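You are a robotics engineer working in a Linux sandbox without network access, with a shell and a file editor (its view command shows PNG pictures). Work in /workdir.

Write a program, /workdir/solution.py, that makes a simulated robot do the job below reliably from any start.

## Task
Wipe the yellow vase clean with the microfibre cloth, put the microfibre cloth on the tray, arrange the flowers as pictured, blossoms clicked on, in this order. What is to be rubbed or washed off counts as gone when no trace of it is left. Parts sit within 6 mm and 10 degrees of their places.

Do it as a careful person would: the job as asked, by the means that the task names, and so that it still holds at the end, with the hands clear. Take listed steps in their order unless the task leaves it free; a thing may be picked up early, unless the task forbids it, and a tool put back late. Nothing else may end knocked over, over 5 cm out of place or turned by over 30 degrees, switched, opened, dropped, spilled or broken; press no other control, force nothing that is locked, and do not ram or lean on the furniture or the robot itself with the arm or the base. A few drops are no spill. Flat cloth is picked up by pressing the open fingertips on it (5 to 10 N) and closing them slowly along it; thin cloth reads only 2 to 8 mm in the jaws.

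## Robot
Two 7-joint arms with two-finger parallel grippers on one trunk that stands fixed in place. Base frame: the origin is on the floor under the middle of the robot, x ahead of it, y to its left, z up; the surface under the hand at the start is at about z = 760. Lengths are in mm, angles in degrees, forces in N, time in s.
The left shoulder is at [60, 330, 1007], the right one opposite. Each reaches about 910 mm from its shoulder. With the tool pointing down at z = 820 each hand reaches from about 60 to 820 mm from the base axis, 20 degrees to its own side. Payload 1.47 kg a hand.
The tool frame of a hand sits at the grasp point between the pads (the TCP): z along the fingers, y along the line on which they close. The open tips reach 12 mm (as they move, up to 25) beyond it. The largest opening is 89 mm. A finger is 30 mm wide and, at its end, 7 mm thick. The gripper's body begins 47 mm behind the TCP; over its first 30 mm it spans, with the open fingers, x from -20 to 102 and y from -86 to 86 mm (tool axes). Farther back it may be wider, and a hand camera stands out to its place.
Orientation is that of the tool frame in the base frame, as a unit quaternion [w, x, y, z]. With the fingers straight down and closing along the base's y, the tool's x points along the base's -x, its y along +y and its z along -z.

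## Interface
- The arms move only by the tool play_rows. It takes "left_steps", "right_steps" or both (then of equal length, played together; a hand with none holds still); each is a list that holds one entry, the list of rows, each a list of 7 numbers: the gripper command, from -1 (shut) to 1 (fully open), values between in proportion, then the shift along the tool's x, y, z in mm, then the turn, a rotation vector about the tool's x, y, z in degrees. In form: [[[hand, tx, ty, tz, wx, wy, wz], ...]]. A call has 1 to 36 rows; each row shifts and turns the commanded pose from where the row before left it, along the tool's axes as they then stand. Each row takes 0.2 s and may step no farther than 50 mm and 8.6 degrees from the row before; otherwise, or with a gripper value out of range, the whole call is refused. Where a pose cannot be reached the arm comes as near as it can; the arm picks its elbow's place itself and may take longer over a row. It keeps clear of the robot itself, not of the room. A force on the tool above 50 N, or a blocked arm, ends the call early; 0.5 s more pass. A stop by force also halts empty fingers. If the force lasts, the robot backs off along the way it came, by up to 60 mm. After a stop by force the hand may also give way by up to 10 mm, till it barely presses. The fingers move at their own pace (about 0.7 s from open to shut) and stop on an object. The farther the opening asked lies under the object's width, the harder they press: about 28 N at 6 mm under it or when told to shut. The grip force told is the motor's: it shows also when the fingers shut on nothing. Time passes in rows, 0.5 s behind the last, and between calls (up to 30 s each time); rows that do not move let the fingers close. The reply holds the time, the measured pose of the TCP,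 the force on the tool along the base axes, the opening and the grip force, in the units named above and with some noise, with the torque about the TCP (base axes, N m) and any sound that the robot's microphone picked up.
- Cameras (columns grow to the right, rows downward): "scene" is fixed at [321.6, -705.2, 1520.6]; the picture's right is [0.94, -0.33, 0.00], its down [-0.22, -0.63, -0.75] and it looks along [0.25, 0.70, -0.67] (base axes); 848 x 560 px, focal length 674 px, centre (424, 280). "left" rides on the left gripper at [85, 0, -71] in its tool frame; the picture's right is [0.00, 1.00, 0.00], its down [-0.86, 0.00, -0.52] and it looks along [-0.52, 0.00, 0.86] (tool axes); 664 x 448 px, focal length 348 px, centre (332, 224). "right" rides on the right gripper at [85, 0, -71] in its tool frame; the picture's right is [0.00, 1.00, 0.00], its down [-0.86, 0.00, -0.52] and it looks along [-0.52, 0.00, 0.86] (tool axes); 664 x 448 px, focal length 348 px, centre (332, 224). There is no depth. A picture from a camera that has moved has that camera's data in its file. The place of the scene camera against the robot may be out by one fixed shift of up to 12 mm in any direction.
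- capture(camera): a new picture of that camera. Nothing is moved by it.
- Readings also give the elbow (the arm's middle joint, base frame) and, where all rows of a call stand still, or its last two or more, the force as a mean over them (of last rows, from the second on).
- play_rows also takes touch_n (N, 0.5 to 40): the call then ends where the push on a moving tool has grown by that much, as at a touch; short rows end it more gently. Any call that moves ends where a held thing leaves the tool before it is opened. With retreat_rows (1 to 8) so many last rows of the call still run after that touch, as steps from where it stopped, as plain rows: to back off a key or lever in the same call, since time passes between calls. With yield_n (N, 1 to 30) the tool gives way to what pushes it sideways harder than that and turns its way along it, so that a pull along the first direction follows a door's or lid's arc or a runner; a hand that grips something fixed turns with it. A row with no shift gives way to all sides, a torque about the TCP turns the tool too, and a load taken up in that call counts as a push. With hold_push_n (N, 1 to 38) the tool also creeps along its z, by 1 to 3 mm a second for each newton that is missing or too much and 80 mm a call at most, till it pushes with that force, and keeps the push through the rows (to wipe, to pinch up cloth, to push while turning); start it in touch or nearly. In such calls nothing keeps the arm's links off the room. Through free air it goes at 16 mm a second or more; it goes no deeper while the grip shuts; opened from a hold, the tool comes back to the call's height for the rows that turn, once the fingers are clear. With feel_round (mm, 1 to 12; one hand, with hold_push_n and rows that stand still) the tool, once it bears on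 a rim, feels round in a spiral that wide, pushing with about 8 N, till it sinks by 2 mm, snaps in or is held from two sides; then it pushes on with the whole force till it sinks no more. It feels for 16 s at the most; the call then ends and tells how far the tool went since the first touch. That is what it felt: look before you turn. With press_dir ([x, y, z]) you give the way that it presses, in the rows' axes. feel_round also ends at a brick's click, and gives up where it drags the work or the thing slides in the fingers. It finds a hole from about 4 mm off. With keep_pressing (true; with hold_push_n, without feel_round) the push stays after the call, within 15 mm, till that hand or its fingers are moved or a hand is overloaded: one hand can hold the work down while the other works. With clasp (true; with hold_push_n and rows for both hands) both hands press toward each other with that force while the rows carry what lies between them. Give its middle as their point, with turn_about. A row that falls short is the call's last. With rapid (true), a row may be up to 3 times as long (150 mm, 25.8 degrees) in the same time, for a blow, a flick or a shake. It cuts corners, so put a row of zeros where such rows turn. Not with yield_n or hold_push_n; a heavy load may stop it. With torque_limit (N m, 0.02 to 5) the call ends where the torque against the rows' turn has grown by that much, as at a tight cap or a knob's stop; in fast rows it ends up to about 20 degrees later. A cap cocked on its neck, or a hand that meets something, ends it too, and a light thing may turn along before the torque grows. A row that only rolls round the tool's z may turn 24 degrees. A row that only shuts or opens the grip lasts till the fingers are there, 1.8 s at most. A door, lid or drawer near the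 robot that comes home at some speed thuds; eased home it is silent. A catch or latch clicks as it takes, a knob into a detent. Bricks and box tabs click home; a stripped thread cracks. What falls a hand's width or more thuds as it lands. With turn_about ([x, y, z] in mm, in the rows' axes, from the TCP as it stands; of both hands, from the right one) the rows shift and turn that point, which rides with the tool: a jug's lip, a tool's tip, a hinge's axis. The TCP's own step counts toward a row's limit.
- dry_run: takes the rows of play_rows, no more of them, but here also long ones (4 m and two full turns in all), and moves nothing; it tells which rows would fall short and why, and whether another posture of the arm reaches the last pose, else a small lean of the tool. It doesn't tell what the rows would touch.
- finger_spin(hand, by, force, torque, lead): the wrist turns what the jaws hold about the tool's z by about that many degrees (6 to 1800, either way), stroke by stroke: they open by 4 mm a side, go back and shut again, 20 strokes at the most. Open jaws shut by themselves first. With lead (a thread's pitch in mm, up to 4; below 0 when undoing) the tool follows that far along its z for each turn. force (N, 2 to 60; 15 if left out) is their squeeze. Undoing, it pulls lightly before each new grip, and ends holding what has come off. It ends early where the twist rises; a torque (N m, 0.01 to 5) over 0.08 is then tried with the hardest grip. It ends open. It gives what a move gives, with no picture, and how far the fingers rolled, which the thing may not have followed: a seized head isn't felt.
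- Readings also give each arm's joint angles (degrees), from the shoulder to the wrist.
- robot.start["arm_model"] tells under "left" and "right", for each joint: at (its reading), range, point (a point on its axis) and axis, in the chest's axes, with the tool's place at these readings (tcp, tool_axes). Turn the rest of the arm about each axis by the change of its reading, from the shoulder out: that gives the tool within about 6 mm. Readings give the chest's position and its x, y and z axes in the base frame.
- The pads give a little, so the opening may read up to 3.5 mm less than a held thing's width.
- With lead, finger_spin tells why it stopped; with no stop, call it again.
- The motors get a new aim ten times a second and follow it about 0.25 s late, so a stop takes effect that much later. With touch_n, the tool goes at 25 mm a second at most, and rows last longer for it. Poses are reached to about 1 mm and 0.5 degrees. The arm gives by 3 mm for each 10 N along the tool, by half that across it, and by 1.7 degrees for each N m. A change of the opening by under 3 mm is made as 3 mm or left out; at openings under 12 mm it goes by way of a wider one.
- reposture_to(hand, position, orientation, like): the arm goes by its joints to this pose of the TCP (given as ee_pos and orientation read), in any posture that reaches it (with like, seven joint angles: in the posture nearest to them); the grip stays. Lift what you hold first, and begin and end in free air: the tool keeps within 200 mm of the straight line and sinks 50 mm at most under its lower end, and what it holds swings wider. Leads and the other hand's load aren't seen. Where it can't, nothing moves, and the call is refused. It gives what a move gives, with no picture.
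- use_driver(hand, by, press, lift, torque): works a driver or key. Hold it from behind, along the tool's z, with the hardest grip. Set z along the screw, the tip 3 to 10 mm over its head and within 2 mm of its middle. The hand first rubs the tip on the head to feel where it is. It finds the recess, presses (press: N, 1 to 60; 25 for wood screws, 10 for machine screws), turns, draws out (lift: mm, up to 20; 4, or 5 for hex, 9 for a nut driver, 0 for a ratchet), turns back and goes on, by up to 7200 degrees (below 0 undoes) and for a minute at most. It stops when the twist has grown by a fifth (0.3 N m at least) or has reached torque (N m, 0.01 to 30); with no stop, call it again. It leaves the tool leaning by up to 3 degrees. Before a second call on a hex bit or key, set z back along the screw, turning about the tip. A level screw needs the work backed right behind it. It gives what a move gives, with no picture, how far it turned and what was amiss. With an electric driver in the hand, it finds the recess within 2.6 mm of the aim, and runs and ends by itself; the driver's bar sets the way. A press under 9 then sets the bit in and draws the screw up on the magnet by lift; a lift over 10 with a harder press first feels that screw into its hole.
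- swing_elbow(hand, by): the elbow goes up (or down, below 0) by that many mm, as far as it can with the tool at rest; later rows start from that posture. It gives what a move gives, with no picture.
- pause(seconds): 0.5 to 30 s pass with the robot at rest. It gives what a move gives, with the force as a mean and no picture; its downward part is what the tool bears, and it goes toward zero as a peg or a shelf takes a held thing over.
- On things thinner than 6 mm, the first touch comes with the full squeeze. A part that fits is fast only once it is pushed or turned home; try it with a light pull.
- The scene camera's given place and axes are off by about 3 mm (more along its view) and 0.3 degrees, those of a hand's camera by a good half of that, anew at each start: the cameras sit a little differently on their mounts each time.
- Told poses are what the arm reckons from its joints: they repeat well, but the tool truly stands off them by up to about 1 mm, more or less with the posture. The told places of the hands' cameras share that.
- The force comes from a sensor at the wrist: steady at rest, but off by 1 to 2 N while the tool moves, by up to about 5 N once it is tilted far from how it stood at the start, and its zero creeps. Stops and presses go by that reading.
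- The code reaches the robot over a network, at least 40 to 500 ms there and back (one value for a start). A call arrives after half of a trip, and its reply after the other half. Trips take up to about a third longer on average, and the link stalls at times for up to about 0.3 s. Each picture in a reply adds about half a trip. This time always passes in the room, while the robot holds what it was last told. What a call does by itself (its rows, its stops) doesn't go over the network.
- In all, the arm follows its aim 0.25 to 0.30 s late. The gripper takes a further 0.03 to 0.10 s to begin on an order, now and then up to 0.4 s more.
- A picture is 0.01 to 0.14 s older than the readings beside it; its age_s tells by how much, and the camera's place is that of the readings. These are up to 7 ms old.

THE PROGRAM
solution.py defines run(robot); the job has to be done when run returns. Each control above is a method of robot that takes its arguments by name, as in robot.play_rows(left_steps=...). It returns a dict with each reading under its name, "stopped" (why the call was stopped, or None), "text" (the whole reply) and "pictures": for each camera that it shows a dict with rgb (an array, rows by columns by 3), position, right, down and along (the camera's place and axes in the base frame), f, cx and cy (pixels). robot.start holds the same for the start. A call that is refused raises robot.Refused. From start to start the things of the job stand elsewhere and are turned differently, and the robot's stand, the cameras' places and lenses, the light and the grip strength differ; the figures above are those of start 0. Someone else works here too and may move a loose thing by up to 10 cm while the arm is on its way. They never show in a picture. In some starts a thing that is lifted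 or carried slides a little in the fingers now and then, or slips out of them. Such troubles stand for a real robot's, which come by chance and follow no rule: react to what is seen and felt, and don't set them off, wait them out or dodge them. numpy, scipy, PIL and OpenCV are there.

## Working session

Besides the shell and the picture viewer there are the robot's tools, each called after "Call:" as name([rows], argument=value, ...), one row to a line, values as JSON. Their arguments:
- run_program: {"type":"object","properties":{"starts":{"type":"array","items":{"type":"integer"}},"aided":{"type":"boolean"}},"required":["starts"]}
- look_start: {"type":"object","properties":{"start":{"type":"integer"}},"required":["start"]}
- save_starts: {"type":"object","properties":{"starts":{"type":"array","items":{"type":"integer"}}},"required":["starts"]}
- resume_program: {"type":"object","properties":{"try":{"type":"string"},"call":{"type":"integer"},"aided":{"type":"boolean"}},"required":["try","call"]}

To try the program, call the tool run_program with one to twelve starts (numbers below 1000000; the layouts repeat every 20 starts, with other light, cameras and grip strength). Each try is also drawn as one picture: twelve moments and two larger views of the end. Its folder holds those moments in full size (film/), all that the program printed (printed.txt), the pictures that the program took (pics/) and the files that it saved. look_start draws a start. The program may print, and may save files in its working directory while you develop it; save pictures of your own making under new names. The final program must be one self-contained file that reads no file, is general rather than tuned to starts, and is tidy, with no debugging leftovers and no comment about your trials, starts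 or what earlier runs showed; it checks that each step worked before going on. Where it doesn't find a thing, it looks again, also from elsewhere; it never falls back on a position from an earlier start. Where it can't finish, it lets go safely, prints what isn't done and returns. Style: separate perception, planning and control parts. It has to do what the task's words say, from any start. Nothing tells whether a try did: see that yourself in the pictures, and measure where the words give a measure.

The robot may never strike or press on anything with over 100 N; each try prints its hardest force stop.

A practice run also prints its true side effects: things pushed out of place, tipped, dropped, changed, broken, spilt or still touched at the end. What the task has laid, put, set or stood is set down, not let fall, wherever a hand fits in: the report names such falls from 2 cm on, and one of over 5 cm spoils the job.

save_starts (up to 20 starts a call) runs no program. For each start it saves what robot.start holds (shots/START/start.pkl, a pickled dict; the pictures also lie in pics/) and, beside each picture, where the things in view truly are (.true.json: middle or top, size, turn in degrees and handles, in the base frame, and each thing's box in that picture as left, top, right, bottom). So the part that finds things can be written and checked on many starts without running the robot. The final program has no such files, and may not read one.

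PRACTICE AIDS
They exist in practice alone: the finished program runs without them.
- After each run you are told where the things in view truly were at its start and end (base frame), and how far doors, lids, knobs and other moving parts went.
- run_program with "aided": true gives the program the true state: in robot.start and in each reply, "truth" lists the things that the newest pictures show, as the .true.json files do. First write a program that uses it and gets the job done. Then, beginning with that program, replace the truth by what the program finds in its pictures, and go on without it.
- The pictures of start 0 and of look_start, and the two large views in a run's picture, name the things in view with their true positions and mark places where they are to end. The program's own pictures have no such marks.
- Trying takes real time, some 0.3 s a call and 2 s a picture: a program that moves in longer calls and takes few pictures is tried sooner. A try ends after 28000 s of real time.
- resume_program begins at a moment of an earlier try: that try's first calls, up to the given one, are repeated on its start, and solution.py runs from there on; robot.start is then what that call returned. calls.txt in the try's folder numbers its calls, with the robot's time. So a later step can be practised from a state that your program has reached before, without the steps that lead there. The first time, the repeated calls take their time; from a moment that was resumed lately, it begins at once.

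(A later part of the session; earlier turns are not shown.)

```bash
cd /workdir; cat src/d_plan.py
```

```text
# =============================================================================
# Planning: kinematics, clearance and paths
# =============================================================================
class Kinematics:
    """Forward and inverse kinematics of one arm, for many poses at once."""

    LEVER = 300.0  # weighs turns against shifts

    def __init__(self, start, side):
        model, chest = start["arm_model"][side], np.array(start["chest position"], float)
        self.rest = np.array(model["at"], float)
        self.limits = np.array(model["range"], float) + (6, -6)
        self.limits[3] = (32, 166)
        self.points = np.array(model["point"], float) + chest
        self.axes = unit(model["axis"])
        tool_axes = Rotation.from_matrix(np.array(model["tool_axes"], float).T).as_matrix()
        self.tool = pose(np.array(model["tcp"], float) + chest, tool_axes)
        self.skew = np.array([np.cross(np.eye(3), a) for a in self.axes])

    def forward(self, joints):
        """Tool poses, and a point on each joint's axis with that axis."""
        angles = np.radians(np.atleast_2d(joints) - self.rest)[..., None, None]
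        count = len(angles)
        rotation, shift = np.tile(np.eye(3), (count, 1, 1)), np.zeros((count, 3))
        points, axes = np.empty((count, 7, 3)), np.empty((count, 7, 3))
        for i, skew in enumerate(self.skew):
            points[:, i], axes[:, i] = rotation @ self.points[i] + shift, rotation @ self.axes[i]
            rotation = rotation @ (np.eye(3) + np.sin(angles[:, i]) * skew
                                   + (1 - np.cos(angles[:, i])) * (skew @ skew))
            shift = points[:, i] - rotation @ self.points[i]
        return pose(shift, rotation) @ self.tool, points, axes

    def _error(self, joints, goals):
        tool, points, axes = self.forward(joints)
        r = goals[..., :3, :3] @ tool[:, :3, :3].transpose(0, 2, 1)
        sine = (r[:, (2, 0, 1), (1, 2, 0)] - r[:, (1, 2, 0), (2, 0, 1)]) / 2
        angle = np.arctan2(norm(sine), (np.trace(r, axis1=1, axis2=2) - 1) / 2)
        error = np.hstack([(origin(goals) - origin(tool)) / self.LEVER, unit(sine) * angle[:, None]])
        levers = np.cross(axes, origin(tool)[:, None] - points) / self.LEVER
        return error, np.concatenate([levers, axes], 2).transpose(0, 2, 1)

    def follow(self, joints, goals, rounds=5, relax=0):
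        """Joint angles near the given ones that reach the goals, and whether they do.

        During the first `relax` rounds the elbow and wrist also drift to an easy posture.
        """
        joints = np.array(np.atleast_2d(joints), float)
        for i in range(rounds):
            error, jacobian = self._error(joints, goals)
            wish = np.radians(joints) * (0, 0, -0.4, 0, -0.2, 0, 0) * (i < relax)
            square = jacobian @ jacobian.transpose(0, 2, 1) + 4e-4 * np.eye(6)
            rest = error[..., None] - jacobian @ wish[..., None]
            step = np.degrees((jacobian.transpose(0, 2, 1) @ np.linalg.solve(square, rest))[..., 0] + wish)
            joints += step * np.minimum(1, 30 / np.maximum(np.abs(step).max(1), 1e-9))[:, None]
            if relax:
                joints[:, 6] = wrap(joints[:, 6])
            joints[:, :6] = np.clip(joints[:, :6], self.limits[:6, 0], self.limits[:6, 1])
        reached = norm(self._error(joints, goals)[0]) * self.LEVER < 1.0
        return joints, reached & (np.abs(joints[:, 6]) < self.limits[6, 1])

    def solve(self, goals):
        """Elbow-up joint angles for the goals, and whether they reach them."""
        wrist = carry(goals, -250.0 * Z) - self.points[0]
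        joints = np.tile([0.0, -5.0, 0.0, 110.0, 0.0, 65.0, 0.0], (len(goals), 1))
        joints[:, 0] = azimuth_of(wrist) * np.sign(self.axes[0, 2])
        tool, _, axes = self.forward(joints)
        x_now, x_goal = axis_of(tool, 0), axis_of(goals, 0)
        joints[:, 6] = np.degrees(np.arctan2(dot(np.cross(x_now, x_goal), axes[:, 6]), dot(x_now, x_goal)))
        return self.follow(joints, goals, rounds=18, relax=12)

    def strain(self, joints):
        """How awkward the postures are: 0 is easy, 1 is near some limit."""
        size = np.abs(joints)
        terms = [(size[:, 2] / 70) ** 2, (size[:, 4] / 110) ** 2, (size[:, 6] / 170) ** 8,
                 np.clip((58 - joints[:, 3]) / 24, 0, 1) ** 2, np.clip((joints[:, 3] - 150) / 16, 0, 1) ** 2,
                 np.clip(1 - size[:, 5] / 20, 0, 1) * (0.2 + size[:, 4] / 60)]
        return np.sum(terms, axis=0)

    def balls(self, joints, hand):
        """Centres and radii of balls that fill the hand (given in the tool frame) and the arm."""
        tool, points, axes = self.forward(joints)
        shoulder, elbow, wrist = points[:, 0], points[:, 3], points[:, 4]
        forearm = axes[:, 4] * np.sign(dot(axes[:, 4], elbow - wrist))[:, None]
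        links = [wrist + d * forearm for d in (0, 70, 140, 210, 280)]
        links += [elbow + share * (shoulder - elbow) for share in (0, 0.33, 0.66, 1)]
        radii = (72, 62, 62, 62, 66, 95, 85, 85, 105)
        centres = np.concatenate([carry(tool, hand[:, :3]), np.stack(links, 1)], 1)
        return centres, np.concatenate([hand[:, 3], radii])

    def obstacles(self, joints, hand, margin=0.0):
        """The arm as the other one has to keep clear of it; its own guard wants more room around the shoulder."""
        centres, radii = self.balls(joints, hand)
        balls = zip(centres.reshape(-1, 3), np.tile(radii + margin, len(centres)))
        column = (self.points[0] - 250 * Z, self.points[0] + 80 * Z, 140.0)
        return Obstacles([column, *((centre, centre, radius) for centre, radius in balls)])


class Obstacles:
    """The table top with rods (two ends, radius) and boxes (pose, half sizes) on it."""

    def __init__(self, rods=(), boxes=(), floor=TABLE_Z):
        self.rods, self.boxes, self.floor = list(rods), list(boxes), floor

    def __add__(self, other):
        return Obstacles(self.rods + other.rods, self.boxes + other.boxes, max(self.floor, other.floor))

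    def near(self, point, radius):
        """Those of the obstacles that come so near to the point."""
        rods = [(a, b, r) for a, b, r in self.rods if norm(point - (a + b) / 2) < radius + r + norm(b - a) / 2]
        boxes = [box for box in self.boxes if Obstacles(boxes=[box], floor=0.0).distance(point) < radius]
        return Obstacles(rods, boxes, self.floor)

    def distance(self, points):
        """Distance of each point from the nearest surface."""
        flat = points.reshape(-1, 3).astype(np.float32)
        least = flat[:, 2] - self.floor
        if self.rods:
            starts, ends, radii = (np.array(v, np.float32) for v in zip(*self.rods))
            spans = ends - starts
            lengths = np.maximum(dot(spans, spans), 1e-6)
            centre = flat.mean(0)
            starts = starts - centre
            for i in range(0, len(flat), 8000):
                part = flat[i:i + 8000] - centre
                along = part @ spans.T - dot(starts, spans)
                share = np.clip(along / lengths, 0, 1)
                square = (dot(part, part)[:, None] - 2 * part @ starts.T + dot(starts, starts)
                          - share * (2 * along - share * lengths))
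                gaps = np.sqrt(np.maximum(square, 0)) - radii
                least[i:i + 8000] = np.minimum(least[i:i + 8000], gaps.min(1))
        for place, half in self.boxes:
            excess = np.abs(carry(inverse(place), flat)) - half
            least = np.minimum(least, norm(np.maximum(excess, 0)) + np.minimum(excess.max(1), 0))
        return least.reshape(points.shape[:-1])

    def clearance(self, centres, radii):
        """The least gap around each set of balls."""
        return (self.distance(centres) - radii).min(-1)


@dataclass
class Reach:
    """What one arm can do among the obstacles, with the hand as it is (balls in the tool frame)."""
    kinematics: Kinematics
    hand: np.ndarray
    obstacles: Obstacles

    def hand_gap(self, tools):
        return self.obstacles.clearance(carry(tools, self.hand[:, :3]), self.hand[:, 3])

    def gap(self, joints):
        return self.obstacles.clearance(*self.kinematics.balls(joints, self.hand))

    def rate(self, stages, least_gap, joints=None):
        """Judge candidates that pass through the stacks of tool poses in turn.

        Returns the joint angles at the first stage and the worst strain on the way,
        which is infinite where a candidate does not work.
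        """
        first, strain = np.zeros((len(stages[0]), 7)), np.full(len(stages[0]), np.inf)
        alive = np.arange(len(strain))
        for stage in reversed(stages):
            if len(alive):
                alive = alive[self.hand_gap(stage[alive]) >= least_gap]
        if not len(alive):
            return first, strain
        if joints is None:
            joints, good = self.kinematics.solve(stages[0][alive])
        else:
            joints, good = self.kinematics.follow(np.tile(joints, (len(alive), 1)), stages[0][alive], 8)
        first[alive], worst = joints, self.kinematics.strain(joints)
        for stage in stages[1:]:
            before = joints
            joints, reached = self.kinematics.follow(joints, stage[alive])
            good &= reached & (np.abs(joints - before).max(1) < 35)
            worst = np.maximum(worst, self.kinematics.strain(joints))
        if good.any():
            good[good] = np.minimum(self.gap(joints[good]), self.gap(first[alive[good]])) >= least_gap - 0.2
        strain[alive[good]] = worst[good]
        return first, strain

    def _waypoints(self, start, goal):
        """Postures above and around the two ends, and high ones between them."""
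        nodes = []
        for joints in (start, goal):
            tool = self.kinematics.forward(joints)[0][0]
            inward = unit((self.kinematics.points[0] - origin(tool)) * (1, 1, 0))
            up, back, side = grid((0, 60, 130, 220, 320), (-80, 0, 80, 170), (-120, 0, 120))
            offsets = up[:, None] * Z + back[:, None] * inward + side[:, None] * np.cross(Z, inward)
            tools = np.vstack([shifted(tool, offsets), backed(tool, np.array([40.0, 90.0, 150.0]))])
            found, good = self.kinematics.follow(np.tile(joints, (len(tools), 1)), tools, 8)
            nodes += list(found[good])
        for joints in np.linspace(start, goal, 4):
            nodes += [(joints[0], shoulder, 0, elbow, 0, wrist, joints[6])
                      for shoulder, elbow, wrist in ((-30, 120, 90), (-15, 95, 100), (0, 70, 95), (-15, 110, 55))]
        return np.array(nodes)

    def path(self, start, goal, margin, shun=None):
        """Joint angles to pass through from start to goal, keeping the margin where the ends allow; or None.

        shun tells of points how much the hand had better not stop there.
        """
        ends, weights = np.array([start, goal]), np.array([1, 1, 1, 0.8, 0.5, 0.5, 0.3])
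        end_tools, end_gaps = self.kinematics.forward(ends)[0], self.gap(ends)

        def snag(a, b):
            """The posture between the two that lacks the most room, or None."""
            way = np.linspace(a, b, int(np.abs(a - b) @ weights / 2.5) + 3)
            for joints in (way[::5], way):
                away = norm(origin(self.kinematics.forward(joints)[0])[:, None] - origin(end_tools))
                need = np.minimum(margin, (end_gaps - 3 + np.maximum(0.15, 0.15 - end_gaps / 40) * away).min(1))
                lack = need - self.gap(joints)
                if lack.max() > 0:
                    return joints[lack.argmax()]
            return None

        if snag(start, goal) is None:
            return [goal]
        nodes = self._waypoints(start, goal)
        nodes = np.vstack([ends, nodes[self.gap(nodes) >= margin]])
        spans = (nodes - nodes[:, None]) * weights
        lengths, checked = norm(spans) + 15, np.zeros(spans.shape[:2], bool)
        if shun:
            lengths += 100 * shun(origin(self.kinematics.forward(nodes)[0]))
        for _ in range(500):
            distance, before = csgraph.dijkstra(lengths, indices=0, return_predecessors=True)
            if not np.isfinite(distance[1]):
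                break
            route = [1]
            while route[0]:
                route.insert(0, before[route[0]])
            for a, b in zip(route, route[1:]):
                blocked = None if checked[a, b] else snag(nodes[a], nodes[b])
                checked[a, b] = True
                if blocked is not None:  # steps that pass near the snag become dearer too
                    to_snag = ((blocked - nodes) * weights)[:, None]
                    share = np.clip(dot(to_snag, spans) / (dot(spans, spans) + 1e-9), 0, 1)
                    lengths[(norm(to_snag - share[..., None] * spans) < 10) & ~checked] += 30
                    lengths[a, b] = 0
                    break
            else:
                return list(nodes[route[1:]])
        return None
```

```bash
cd /workdir; cat src/f_arm.py src/g_cell.py
```

```text
# =============================================================================
# Control: one arm
# =============================================================================
class Arm:
    """Moves one arm and keeps its readings."""

    def __init__(self, robot, side):
        self.robot, self.side = robot, side
        self.kinematics = Kinematics(robot.start, side)
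        self.partner, self.held, self.parked = None, None, False
        self.command, self.heard = 1.0, ""
        self._read(robot.start)
        self.aim = self.refuge = self.tool  # the commanded pose, and the last one in free air
        self.camera_offset = origin(self.tool @ CAMERA_IN_TOOL) - robot.start["pictures"][side]["position"]

    def _read(self, reply):
        w, x, y, z = reply[f"{self.side}_orientation"]
        self.tool = pose(reply[f"{self.side}_ee_pos"], Rotation.from_quat([x, y, z, w]).as_matrix())
        self.joints = np.array(reply[f"{self.side}_joint angles"], float)
        self.opening = float(reply[f"{self.side}_grip_width"])
        self.heard += str(reply.get("heard") or "")
        self.stopped = reply.get("stopped")
        if self.stopped:  # after a stop, the rows of both hands go on from where they stand
            self.aim, self.partner.aim = self.tool, self.partner.tool
        if self.held and self.opening < EMPTY:
            kind, self.held = self.held.part.kind, None
            raise Lost(f"the {NAMES[kind]} has slipped out of the {self.side} hand")

    def hand(self):
        return self.held.hand() if self.held else hand_balls(self.opening)

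    def obstacles(self):
        return self.kinematics.obstacles(self.joints, self.hand())

    def load(self):
        """The held part where it is now."""
        return Part(self.held.part.kind, self.tool @ self.held.part.place)

    def play(self, rows, **options):
        """Play the rows; tells whether they ran to their end."""
        for i in range(0, len(rows), 36):
            steps = [[float(value) for value in row] for row in rows[i:i + 36]]
            try:
                self._read(self.robot.play_rows(**{f"{self.side}_steps": [steps]}, **options))
            except self.robot.Refused as refusal:
                self.aim = self.tool
                raise Trouble(f"a move of the {self.side} hand was refused: {refusal}") from refusal
            if self.stopped:
                return False
        return True

    def move(self, *goals, step=45.0, opening=None, **options):
        """Go through the tool poses in straight lines; tells whether nothing stopped the hand."""
        if opening is not None:
            self.command = min(1.0, 2 * opening / FULL_OPENING - 1)
        rows = []
        for goal in goals:
            count = max(norm(origin(goal) - origin(self.aim)) / step, norm(turn_between(self.aim, goal)) / 8.4)
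            way = blend(self.aim, goal, max(1, math.ceil(count)))
            rows += [[self.command, *origin(inverse(a) @ b), *turn_between(a, b)] for a, b in zip(way, way[1:])]
            self.aim = goal
        return self.play(rows, **options)

    def error(self, goal):
        return norm(origin(goal) - origin(self.tool)) + 2 * norm(turn_between(self.tool, goal))

    def head_for(self, *goals, **options):
        """Move through free air, as near to the last goal as the arm gets."""
        if not self.move(*goals, **options):
            raise Trouble(f"the {self.side} hand was stopped: {self.stopped}")
        if self.error(goals[-1]) > 3.5:
            self.aim = self.tool

    def go(self, *goals, **options):
        """Move through free air and make sure of arriving."""
        self.head_for(*goals, **options)
        if self.error(goals[-1]) > 3.5:
            self.head_for(goals[-1], step=15)
        if self.error(goals[-1]) > 6:
            raise Trouble(f"the {self.side} hand does not arrive")

    def touch(self, goal, force, step=4.0):
        """Creep toward the goal; tells whether the hand met something on the way."""
        start = self.aim
        if self.move(goal, step=step, touch_n=force):
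            return False
        way = unit(origin(goal) - origin(start))
        self.aim = pose(origin(start) + way * dot(way, origin(self.tool) - origin(start)), goal[:3, :3])
        return True

    def grip(self, opening):
        """Set the opening; 0 shuts the fingers with full force."""
        self.move(self.aim, opening=opening)
        return self.opening

    def seize(self, part, grip):
        """Shut the fingers on the part and make sure that they hold something of its width."""
        if not grip.widths[0] <= self.grip(0) <= grip.widths[1]:
            width = self.opening
            self.grip(grip.opening)
            raise Trouble(f"the {self.side} hand shut to {width:.1f} mm on the {NAMES[part.kind]}'s {grip.name}")
        self.held = Held(Part(part.kind, inverse(self.tool) @ part.place), grip)

    def release(self):
        """Open the fingers; gives the part where it was let go."""
        part, opening, self.held = self.load(), self.held.grip.opening, None
        self.grip(opening)
        return part

    def press(self, force, direction, rows=3):
        """Push with that force in a direction of the base frame."""
        self.play([[self.command, 0, 0, 0, 0, 0, 0]] * rows, hold_push_n=force,
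                  press_dir=(unit(direction) @ self.tool[:3, :3]).tolist())
        self.aim = self.tool

    def swing(self, goal, splits=3):
        """Go to the joint angles along the straight line in joint space."""
        way = origin(self.kinematics.forward(np.linspace(self.joints, goal, 9))[0])
        bulge = norm(way - np.linspace(way[0], way[-1], 9)).max()
        sag = min(way[0, 2], way[-1, 2]) - way[:, 2].min()
        tool = self.kinematics.forward(goal)[0][0]
        if splits == 0 or (bulge < 120 and sag < 25):
            x, y, z, w = Rotation.from_matrix(tool[:3, :3]).as_quat().tolist()
            try:
                reply = self.robot.reposture_to(hand=self.side, position=origin(tool).tolist(),
                                                orientation=[w, x, y, z], like=goal.tolist())
            except self.robot.Refused:
                if splits == 0:
                    return self.go(tool)
            else:
                self.aim = self.refuge = tool
                self._read(reply)
                if self.stopped or self.error(tool) > 15:
                    self.aim = self.refuge = self.tool
                    raise Trouble(f"the {self.side} arm was stopped: {self.stopped}")
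                return None
        self.swing((self.joints + goal) / 2, splits - 1)
        return self.swing(goal, splits - 1)


# =============================================================================
# Control: both arms in the scene
# =============================================================================
# Where each hand's camera stands for a survey, and the spot of the table that it looks at.
SURVEY = {"left": [((400, 300), (350, 280)), ((640, 260), (670, 270)), ((620, 40), (620, 40)), ((380, 60), (310, 60))],
          "right": [((340, -120), (280, -120)), ((580, -130), (580, -130)), ((570, -340), (570, -340)),
                    ((340, -340), (290, -370))]}
SURVEY_HEIGHT = 1200.0
CROSS = np.array([(0, 1), (1, 0), (0, -1), (-1, 0)], float)  # ways for a hand to step aside, along its x and y
PROBES = np.vstack([np.zeros((2, 2)), CROSS[[1, 3, 0, 2]]])   # and to try a seat


class Cell:
    """Gets the arms about the table and keeps the scene up to date."""

    def __init__(self, robot):
        self.robot, self.scene, self.surveys = robot, None, 0
        self.fresh = None  # the kind of part that was next to be mounted at the last survey
        self.arms = {side: Arm(robot, side) for side in SIDES}
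        self.arms["left"].partner, self.arms["right"].partner = self.arms["right"], self.arms["left"]

    def planner(self):
        return Planner(self.scene, {side: arm.kinematics for side, arm in self.arms.items()},
                       {side: arm.joints for side, arm in self.arms.items()})

    def reach(self, arm):
        things = self.scene.obstacles() if self.scene else UNSEEN_TABLE
        return Reach(arm.kinematics, arm.hand(), things + arm.partner.obstacles())

    def travel(self, arm, joints):
        arm.parked = False
        reach, peril = self.reach(arm), self.scene.ground.peril if arm.held else None
        stops = reach.path(arm.joints, joints, 25, peril) or reach.path(arm.joints, joints, 10, peril)
        if stops is None:
            raise Trouble(f"the {arm.side} arm finds no clear path")
        for stop in stops:
            arm.swing(stop)

    def park(self, arm):
        if not arm.parked:
            self.travel(arm, parked(arm.kinematics, arm.side))
            arm.parked = True

    def call(self, side):
        """The arm of that side, with the other one out of its way."""
        self.park(self.arms[side].partner)
        return self.arms[side]

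    def look(self, arm, target=None):
        """A view from the hand, without its fingers and without the other arm where that is before the target."""
        view = View(self.robot.capture(camera=arm.side)["pictures"][arm.side], arm.camera_offset)
        (centres,), radii = arm.partner.kinematics.balls(arm.partner.joints, hand_balls(arm.partner.opening))
        depths, limit = view.project(centres)[1], np.inf if target is None else view.project(target)[1]
        balls = np.column_stack([centres, radii])[(depths > radii) & (depths < limit)]
        return view.without([carry(view.tool, piece) for piece in finger_pieces(arm.opening)] + ball_pieces(balls))

    def peek(self, arm, target, offsets):
        """Views of the target from about these offsets of the hand, and from where it waits."""
        reach, here, views = self.reach(arm), arm.aim, []
        least = min(12.0, reach.gap(arm.joints)[0] - 1)
        x_shares, backs, y_shares = grid((1, 0.5, 0), (0, 25, 60), (1, 0.6))
        for x, y in offsets:
            steps = np.stack([x * x_shares, y * y_shares, -backs], 1)
            stages = [here @ pose(share * steps) for share in (0.35, 0.7, 1)]
            feasible = np.isfinite(reach.rate(stages, least, arm.joints)[1]) & (norm(steps[:, :2]) > 0)
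            if feasible.any():
                arm.head_for(*[here] * bool(views), stages[-1][feasible.argmax()])
                views.append(self.look(arm, target))
        arm.go(here)
        return [*views, self.look(arm, target)]

    def face(self, target, azimuth, elevation, distance):
        """Bring the camera that gets there best to see the target from about that direction; gives its arm or None."""
        plan = cheapest(self.planner().view(side, arm.hand(), target, azimuth, elevation, distance)
                        for side, arm in self.arms.items())
        if plan is None:
            return None
        arm = self.call(plan.side)
        self.travel(arm, plan.joints)
        return arm

    def flanks(self, arms, sprig, elevations, giver=None):
        """Views of the sprig's top from one of the arms, from one side after the other; giver may be holding it."""
        others, tried = giver.obstacles() if giver else Obstacles(), []
        for _ in range(3):
            plan = cheapest(self.planner().flank(arm.side, arm.hand(), sprig, elevations, others, tried)
                            for arm in arms)
            if plan is None:
                raise Trouble("the sprig's top cannot be looked at")
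            tried.append(plan.tool)
            arm = self.arms[plan.side] if giver else self.call(plan.side)
            self.travel(arm, plan.joints)
            views = self.peek(arm, carry(sprig, BUD_TOP * Z), 55 * CROSS[:3])
            yield past_load(views, arm.held.part) if arm.held else views

    def overview(self):
        """Views of the whole table from above; each time from somewhere else."""
        shift, views = 55 * heading(130.0 * self.surveys) * (self.surveys > 0), []
        self.surveys += 1
        for side, stations in SURVEY.items():
            arm = self.call(side)
            for station, spot in stations:
                position = shift + (*station, SURVEY_HEIGHT)
                ahead = unit((position - arm.kinematics.points[0]) * (1, 1, 0)) + X
                sight = np.array([*spot, TABLE_Z]) + shift - position
                tools = shifted(frame(position, sight, np.cross(sight, ahead)) @ inverse(CAMERA_IN_TOOL), along(0, 40))
                joints, strain = self.reach(arm).rate([tools], 20)
                if np.isfinite(strain).any():
                    self.travel(arm, joints[np.isfinite(strain).argmax()])
                    views.append(self.look(arm))
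        return views

    def survey(self):
        """Look over the table and find all that is not mounted yet."""
        views = self.overview()
        scene = self.scene or Scene(None, None)
        scene.ground = Ground.find(views, scene.ground)
        if scene.holder is None:
            place, score = find_vase(views)
            if score < CLEAR:
                raise Trouble("the vase is not seen")
            scene.vase = place
        else:
            self.follow_posy(views)
        scene.cloth, scene.loose, self.scene = find_cloth(views), [], scene
        kinds = [kind for kind, _ in scene.steps_left()]
        self.fresh = next(iter(kinds), None)
        for kind in dict.fromkeys(kinds):
            found = find_parts(scene.screened(views, kind), kind, scene.spots_for(kind, 4),
                               kinds.count(kind) + {"holder": 0, "white": 2}.get(kind, 1))
            scene.loose += map(scene.ground.settle, found)
            views = blanked(views, part_pieces(found[:kinds.count(kind)]))

    def follow_posy(self, views, least=SURE):
        """Find the holder in the vase anew; tells whether it was found. A small shift counts from that agreement on."""
        scene = self.scene

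        def near(holder):
            flowers = part_pieces(replace(scene, holder=holder).flowers())
            return track(blanked(views, flowers), HOLDER_LOOK, holder, (2.5, 2.5, 1, 0, 0, 3), 25)

        place, score = near(scene.holder)
        if score < SURE:
            for part in find_parts(views, "holder", spots(4, origin(scene.vase), 130) + HOLDER_SEAT * Z, 1):
                seat = origin(part.place) * (1, 1, 0) + origin(scene.holder) * Z
                other = near(nearest(frame(seat, Z, axis_of(part.place, 0)) @ turn(Z, (0, 90, 180, 270)), scene.holder))
                place, score = other if other[1] > score + 0.1 else (place, score)
        if score > (CLEAR if norm(origin(place) - origin(scene.holder)) > 10 else least):
            scene.put_holder(place)
        return score > CLEAR

    def relocate(self, views, part):
        """Find the loose part anew in close views, at its place or nearby."""
        scene = self.scene
        others = [other for other in scene.loose if other is not part and other.score > CLEAR
                  and norm(other.middle() - part.middle()) > 15]
        stand, score = fit(views, STAND_LOOK, scene.ground.stand, (4, 4, 0, 0, 0, 1.5))
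        if score > SURE:
            scene.ground.stand = stand
        views = blanked(scene.screened(views, part.kind), part_pieces(others))
        stayed = refit_part(views, part)
        for radius in (24, 132):
            found = find_parts(views, part.kind, scene.spots_for(part.kind, 3, part.middle(), radius), 1)
            best = max([stayed, *found], key=lambda candidate: candidate.score)
            if best.score > CLEAR:
                break
        else:
            scene.loose.remove(part)
            raise (Lost if part.score > CLEAR else Trouble)(f"the {NAMES[part.kind]} is not where it was seen")
        if part.views and stayed.score > max(CLEAR, best.score - 0.08):  # the earlier close views still hold
            views = part.views + views
            best = refit_part(views, part)
        by_buds = (find_standing(views, guess.place, scene.ground)
                   for guess in (part, best) if guess.is_standing_sprig())
        best = next((sprig for sprig in by_buds if sprig.score > SURE_OF_BUD), best)
        part.place, part.score, part.views = scene.ground.settle(best).place, best.score, views[-9:]

    @staticmethod
    def withdraw(arm):
        """Draw the hand back to where it last was in free air."""
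        if arm.error(arm.refuge) > 5:
            arm.aim = arm.tool
            arm.move(arm.refuge, step=20, opening=None if arm.held else max(arm.opening, 14))
```

```bash
cd /workdir; grep -n -i -E "refus" runs/027_start1064/log.txt | cut -c1-260 | head -30; grep -n "def obstacles" -A32 src/e_scene.py | head -70; grep -n "BODY\|TRUNK" src/*.py
```

```text
72: 136.1   914    #REFUSED reposture_to it found no way there; nothing moved
73: 136.1   916    #REFUSED reposture_to it found no way there; nothing moved
74: 136.1   917    #REFUSED reposture_to it found no way there; nothing moved
76: 137.8   929    #REFUSED reposture_to it found no way there; nothing moved
78: 140.7   955    #REFUSED reposture_to it found no way there; nothing moved
84: 143.8   992    #REFUSED reposture_to it found no way there; nothing moved
85: 143.8   993    #REFUSED reposture_to it found no way there; nothing moved
86: 143.8   994    #REFUSED reposture_to it found no way there; nothing moved
88: 146.0  1004    #REFUSED reposture_to it found no way there; nothing moved
94: 148.6  1032    #REFUSED reposture_to it found no way there; nothing moved
445: 490.1  1793    #REFUSED reposture_to it found no way there; nothing moved
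103:    def obstacles(self):
104-        return self.fixed() + self.soft()
105-
106-    def spots_for(self, kind, step, around=None, radius=150.0):
107-        """Points on the surfaces where a loose part of that kind may be."""
108-        if kind == "sprig":  # its leaves may stand out over an edge or a socket
109-            points = self.ground.open_spots(step, around, radius, -25.0)
110-        else:
111-            points = self.ground.open_spots(step, around, radius, 8.0)
112-            points = points[self.fixed().distance(points + 14 * Z) > 1]
113-        if self.cloth is None:
114-            return points
115-        return np.vstack([points, points[norm((points - self.cloth)[:, :2]) < CLOTH_RADIUS] + CLOTH_HEIGHT / 2 * Z])
116-
117-    def screened(self, views, kind):
118-        """The views without what might be mistaken for a loose part of that kind."""
119-        if self.cloth is not None and kind not in BLOSSOM_LOOKS:
120-            views = [past_cloth(view, self.cloth) for view in views]
121-        return blanked(views, [carry(self.ground.leaflet, LEAFLET_FACE), *part_pieces(self.mounted()),
122-                               *(carry(self.vase, piece) for piece in VASE_LOOK.pieces)])
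123-
124-
125-def blossom_colour(tube):
126-    return "pink" if tube else "white"
127-
128-
129-# =============================================================================
130-# Planning: grasps
131-# =============================================================================
132-@dataclass(frozen=True)
133-class Grip:
134-    """A way to hold a thing."""
135-    name: str
src/c_see.py:294:SPRIG_BODY = Cue("green", np.vstack([along(5, 15, 25, 35, 45, 55, 65, 75, 85, 102, 108, 114),
src/c_see.py:296:SPRIG_LOOK = Look("green", [STEM, BUD, PEG], [SPRIG_BODY], [LEAVES])
src/c_see.py:318:BUD_BODY = Cue("green", np.vstack([along(65, 75, 85, 102, 108, 114), ring(4, 105, 6)]), weight=0.3)
src/c_see.py:319:BUD_LOOK = Look("green", [BUD, PEG], [BUD_BODY], reach=120, weight=0.3, edge=1.0,
src/c_see.py:506:    cues = [SPRIG_BODY, Cue("green", np.vstack([line, line]), np.vstack([line + 10 * Y, line - 10 * Y]))]
```

```bash
cd /workdir; sed -n 55,112p runs/027_start1064/log.txt | cut -c1-230; cat dev/x31.py; cat dev/x30.py | head -40
```

```text
 105.9   477    #48 shot 11 left
 105.9   477   fit0 hold_vase VASE_LOOK 1@11 0.47 d [5.3, 2.1, 0.0] [5.3, 2.1, 0.0] err [ 3.3 -0.3  0. ] tilt 0/0
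 107.8   499    #49 play l [368.4, 12.2, 928.4] F [0.1, 0.1, -0.1] w 88.9 q [42, -2, 4, 126, 0, 56, 46]   
 109.4   520    #50 play l [368.0, 12.7, 903.0] F [0.3, -0.3, 0.0] w 88.9 q [42, -1, 4, 129, 0, 52, 46] {'touch_n': 5}  
 109.4   520   touch -> False 0.32 
 111.2   546    #51 play l [368.1, 13.0, 903.2] F [0.3, 0.1, 0.0] w 72.2 q [42, -1, 4, 129, 0, 52, 46]   
 112.5   565    #52 play r [265.7, 23.5, 861.4] F [0.4, -0.2, 0.0] w 11.3 q [88, 9, 0, 142, -73, 70, -122]   
 114.2   595    #53 play r [282.4, 22.4, 856.6] F [-0.9, -0.1, 0.4] w 11.3 q [86, 10, -1, 142, -76, 68, -121] {'touch_n': 3}  stopped in row 6 (right hand): the force on the tool changed by as much as was asked; the 
 114.2   595   touch -> True 20.81 
 122.1   738    #54 play r [285.3, -2.2, 849.5] F [-1.3, -0.8, 1.1] w 11.3 q [80, 2, 2, 154, -91, 61, -117]   
 128.3   834    #55 play r [219.6, 25.7, 902.0] F [0.6, -0.3, 0.1] w 11.3 q [88, 3, 9, 140, -65, 77, -126]   
 129.6   846    #56 play l [368.7, 12.5, 903.0] F [0.5, -0.1, -0.2] w 88.9 q [42, -1, 4, 129, 0, 52, 46]   
 130.6   857    #57 play l [368.4, 13.1, 963.7] F [-0.2, -0.2, 0.0] w 88.9 q [42, -5, 4, 123, 0, 62, 46]   
 130.6   857 LAY_CLOTH
 132.9   879    #58 repo l [418.9, 321.7, 1109.7] F [0.7, -0.2, 0.2] w 88.9 q [-10, -23, 8, 116, 5, 86, 31]   
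 134.8   897    #59 repo l [247.1, 458.3, 1210.2] F [0.1, -0.1, 0.2] w 88.9 q [-65, -42, 14, 109, 10, 111, 15]   
 136.1   910    #60 repo l [169.7, 580.5, 1150.0] F [0.5, -0.2, 0.0] w 88.9 q [-66, -36, 0, 118, 0, 98, 0]   
 136.1   914    #REFUSED reposture_to it found no way there; nothing moved
 136.1   916    #REFUSED reposture_to it found no way there; nothing moved
 136.1   917    #REFUSED reposture_to it found no way there; nothing moved
 137.8   927    #61 repo r [202.7, 38.1, 949.1] F [0.6, -0.6, 0.5] w 11.3 q [89, 0, 11, 137, -62, 83, -130]   
 137.8   929    #REFUSED reposture_to it found no way there; nothing moved
 140.7   954    #62 play r [182.1, 42.9, 995.4] F [0.6, -0.5, 0.2] w 11.3 q [20, 44, 101, 130, -80, 128, -121]   
 140.7   955    #REFUSED reposture_to it found no way there; nothing moved
 141.7   962    #63 play r [181.9, 43.0, 995.1] F [0.5, -0.3, 0.2] w 11.3 q [20, 44, 101, 130, -80, 128, -121]   
 142.5   970    #64 play r [181.9, 43.0, 995.1] F [0.5, -0.5, 0.0] w 11.3 q [20, 44, 101, 130, -80, 128, -121]   
 142.5   970 PRINT Trouble: the right hand does not arrive.
 143.8   982    #65 play r [201.6, 38.1, 948.6] F [0.1, -0.4, 0.2] w 11.3 q [18, 47, 96, 134, -84, 124, -119]   
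 143.8   982 LAY_CLOTH
 143.8   992    #REFUSED reposture_to it found no way there; nothing moved
 143.8   993    #REFUSED reposture_to it found no way there; nothing moved
 143.8   994    #REFUSED reposture_to it found no way there; nothing moved
 146.0  1003    #66 repo r [188.6, 19.5, 948.2] F [0.2, -0.7, 0.3] w 11.3 q [16, 44, 99, 138, -80, 122, -117]   
 146.0  1004    #REFUSED reposture_to it found no way there; nothing moved
 146.9  1011    #67 play r [185.8, 16.9, 948.3] F [0.4, -0.4, 0.2] w 11.3 q [16, 44, 100, 138, -79, 122, -117]   
 147.8  1019    #68 play r [185.8, 15.3, 948.4] F [0.5, -0.8, 0.0] w 11.3 q [16, 44, 100, 138, -79, 122, -117]   
 147.8  1019 PRINT Trouble: the right hand does not arrive.
 148.6  1027    #69 play r [188.3, 20.7, 948.1] F [0.3, -0.2, 0.0] w 11.3 q [17, 43, 99, 137, -79, 122, -117]   
 148.6  1027 LAY_CLOTH
 148.6  1032    #REFUSED reposture_to it found no way there; nothing moved
 151.4  1053    #70 repo r [301.9, -159.9, 954.5] F [0.4, -0.6, 0.5] w 11.3 q [20, 7, 48, 128, -40, 106, -118]   
 153.2  1073    #71 repo r [356.1, -214.7, 1117.5] F [0.4, 0.1, -0.9] w 10.1 q [22, -30, 0, 120, 0, 90, -118]   
 155.6  1097    #72 repo r [647.8, 15.1, 929.6] F [0.2, -0.2, -0.2] w 10.1 q [30, 49, 1, 51, -1, 80, -119]   
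 157.1  1112    #73 play r [648.8, 14.9, 823.3] F [-0.2, -0.1, 1.0] w 10.1 q [29, 52, 2, 63, -2, 65, -119]   
 158.6  1133    #74 play r [648.7, 15.6, 812.5] F [0.3, 0.5, 2.6] w 10.1 q [29, 53, 2, 64, -2, 64, -118] {'touch_n': 3}  stopped in row 5 (right hand): the force on the tool changed by as much as was asked; the 
 158.6  1133   touch -> True 17.55 
 159.8  1152    #75 play r [648.2, 14.8, 811.8] F [0.1, -0.2, -0.2] w 60.1 q [29, 53, 2, 64, -2, 63, -118]   
 161.1  1164    #76 play r [647.9, 14.5, 927.6] F [0.3, -0.5, -0.7] w 60.1 q [29, 49, 3, 52, -2, 80, -118]   
 161.1  1164 FIND_TRACE
 163.9  1168    #77 repo r [307.1, -2.7, 949.3] F [0.0, 0.1, -0.3] w 60.1 q [53, -17, 4, 141, -11, 47, -130]   
 163.9  1169    #78 shot 12 right
 166.2  1173    #79 repo r [313.0, 36.1, 949.5] F [0.2, -0.1, 0.2] w 60.1 q [60, -4, 2, 126, -16, 59, -84]   
 166.2  1174    #80 shot 13 right
 166.2  1174   find_trace -> None
 166.2  1174 CHECK_CLOTH
 169.2  1178    #81 repo r [593.5, 9.5, 977.5] F [-0.3, -0.4, 0.1] w 60.1 q [26, 26, 2, 83, 14, 64, -120]   
 169.2  1180    #82 shot 14 right
 169.2  1180 PICK holder None
from fv import *
import json
np.set_printoptions(suppress=True,precision=1,linewidth=200)
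start=pickle.load(open('/workdir/shots/18/start.pkl','rb'))
K={a:Kinematics(start,a) for a in SIDES}; J={a:parked(K[a],a) for a in SIDES}
def full_view(p,off=None):
    v=view_of(p,off); o=opposite(p['cam'])
    (c,),r=K[o].balls(J[o],hand_balls(50)); d=v.project(c)[1]
    return v.without(ball_pieces(np.column_stack([c,r])[d>r]))
def offset_of(p):
    R=p['read']; c=p['cam']; w,x,y,z=R[c+'_orientation']
    return origin(pose(R[c+'_ee_pos'],Rotation.from_quat([x,y,z,w]).as_matrix())@CAMERA_IN_TOOL)-p['position']
if __name__=='__main__':
  r,s='025','1018'
  P=[shot(r,s,i) for i in range(127,135)]
  print([offset_of(p) for p in P])
  V=[full_view(p,offset_of(p)) for p in P]
  for n,f in (('stand',find_stand),('tray',find_tray),('leaflet',find_leaflet),('bottle',find_bottle)):
    p,sc=f(V); print(n,origin(p),round(yaw(p)),round(sc,2))
  print(find_cloth(V))
  for n,look,cor,yaws in (('tray',TRAY_LOOK,top_corners(TRAY_SIZE),np.arange(0,180,10)),('leaf',LEAFLET_LOOK,LEAFLET_FACE,np.arange(-45,46,5))):
    cue = Cue(look.colour, *border(cor, 18))
    for st in search(V, [cue], turned(spots(22), turn(Z, yaws)), 8, 60, look.reach, points=cor):
        p,sc=fit(V,look,st,(14, 14, 0, 0, 0, 6), widths=(12, 10, 8, 6, 5, 4, 3, 2, 2, 1.5),stiffness=0.002); print(n,origin(p),round(yaw(p)),round(sc,2))
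  p,_=find_tray(V)
  for a in (0,180): print(a,fit(V,TRAY_LOOK,p@turn(Z,a),(5,5,0,0,0,1.5))[1])
from fv import *
import os
np.set_printoptions(suppress=True,precision=1,linewidth=200)
r,s='025','1018'; F=fits(r,s)
if not os.path.exists('/workdir/v/g1018.pkl'):
    V=[view_of(shot(r,s,i)) for i in range(127,135)]
    pickle.dump(vars(Ground.find(V)),open('/workdir/v/g1018.pkl','wb'))
start=pickle.load(open('/workdir/shots/18/start.pkl','rb'))
K={a:Kinematics(start,a) for a in SIDES}; J={a:parked(K[a],a) for a in SIDES}
sc=Scene(Ground(**pickle.load(open('/workdir/v/g1018.pkl','rb'))),None); sc.put_holder(F[41]['after']); sc.cloth=np.array([686,66,760.])
for k in range(5): sc.sprigs[k]=inverse(sc.holder)@sc.seats('sprig',k)[0]
sc.loose=[Part('pink',pose((x,y,z))) for x,y,z in ((261,-163,760),(353,-104,772),(471,-66,760),(401,-359,760))]
P=Planner(sc,K,J)
print(origin(sc.ground.table),origin(sc.ground.stand),origin(sc.ground.tray), F[43]['after'], F[43]['shots'][0][1])
held=Held(Part('white',F[43]['after']),BY_PETALS)
if __name__=='__main__':
    ground=sc.ground; obstacles=sc.obstacles()
    points = ground.open_spots(40, None, 0.0, 65.0)
    points = points[(points[:, 2] == TABLE_Z) & (ground.height(points, 40) == TABLE_Z)]
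    room = Obstacles(obstacles.rods, obstacles.boxes, 0.0).distance(points + 15 * Z)
    costs = np.clip(1 - room / 75, 0, None) * 4 + np.where(room < 28, np.inf, 0)
    for kinematics in K.values():
        tools = frame(points + 40 * Z, -Z, points - kinematics.points[0])
        joints, reached = kinematics.solve(tools)
        costs += np.where(reached, kinematics.strain(joints), 3)
    for i in np.argsort(costs)[:40]: print(points[i],round(costs[i],2),round(room[i]))
    print(P.rest('right',held), P.put('right',held,0), P.lean_costs('right','white',0), P.lean_costs('left','white',0))
```

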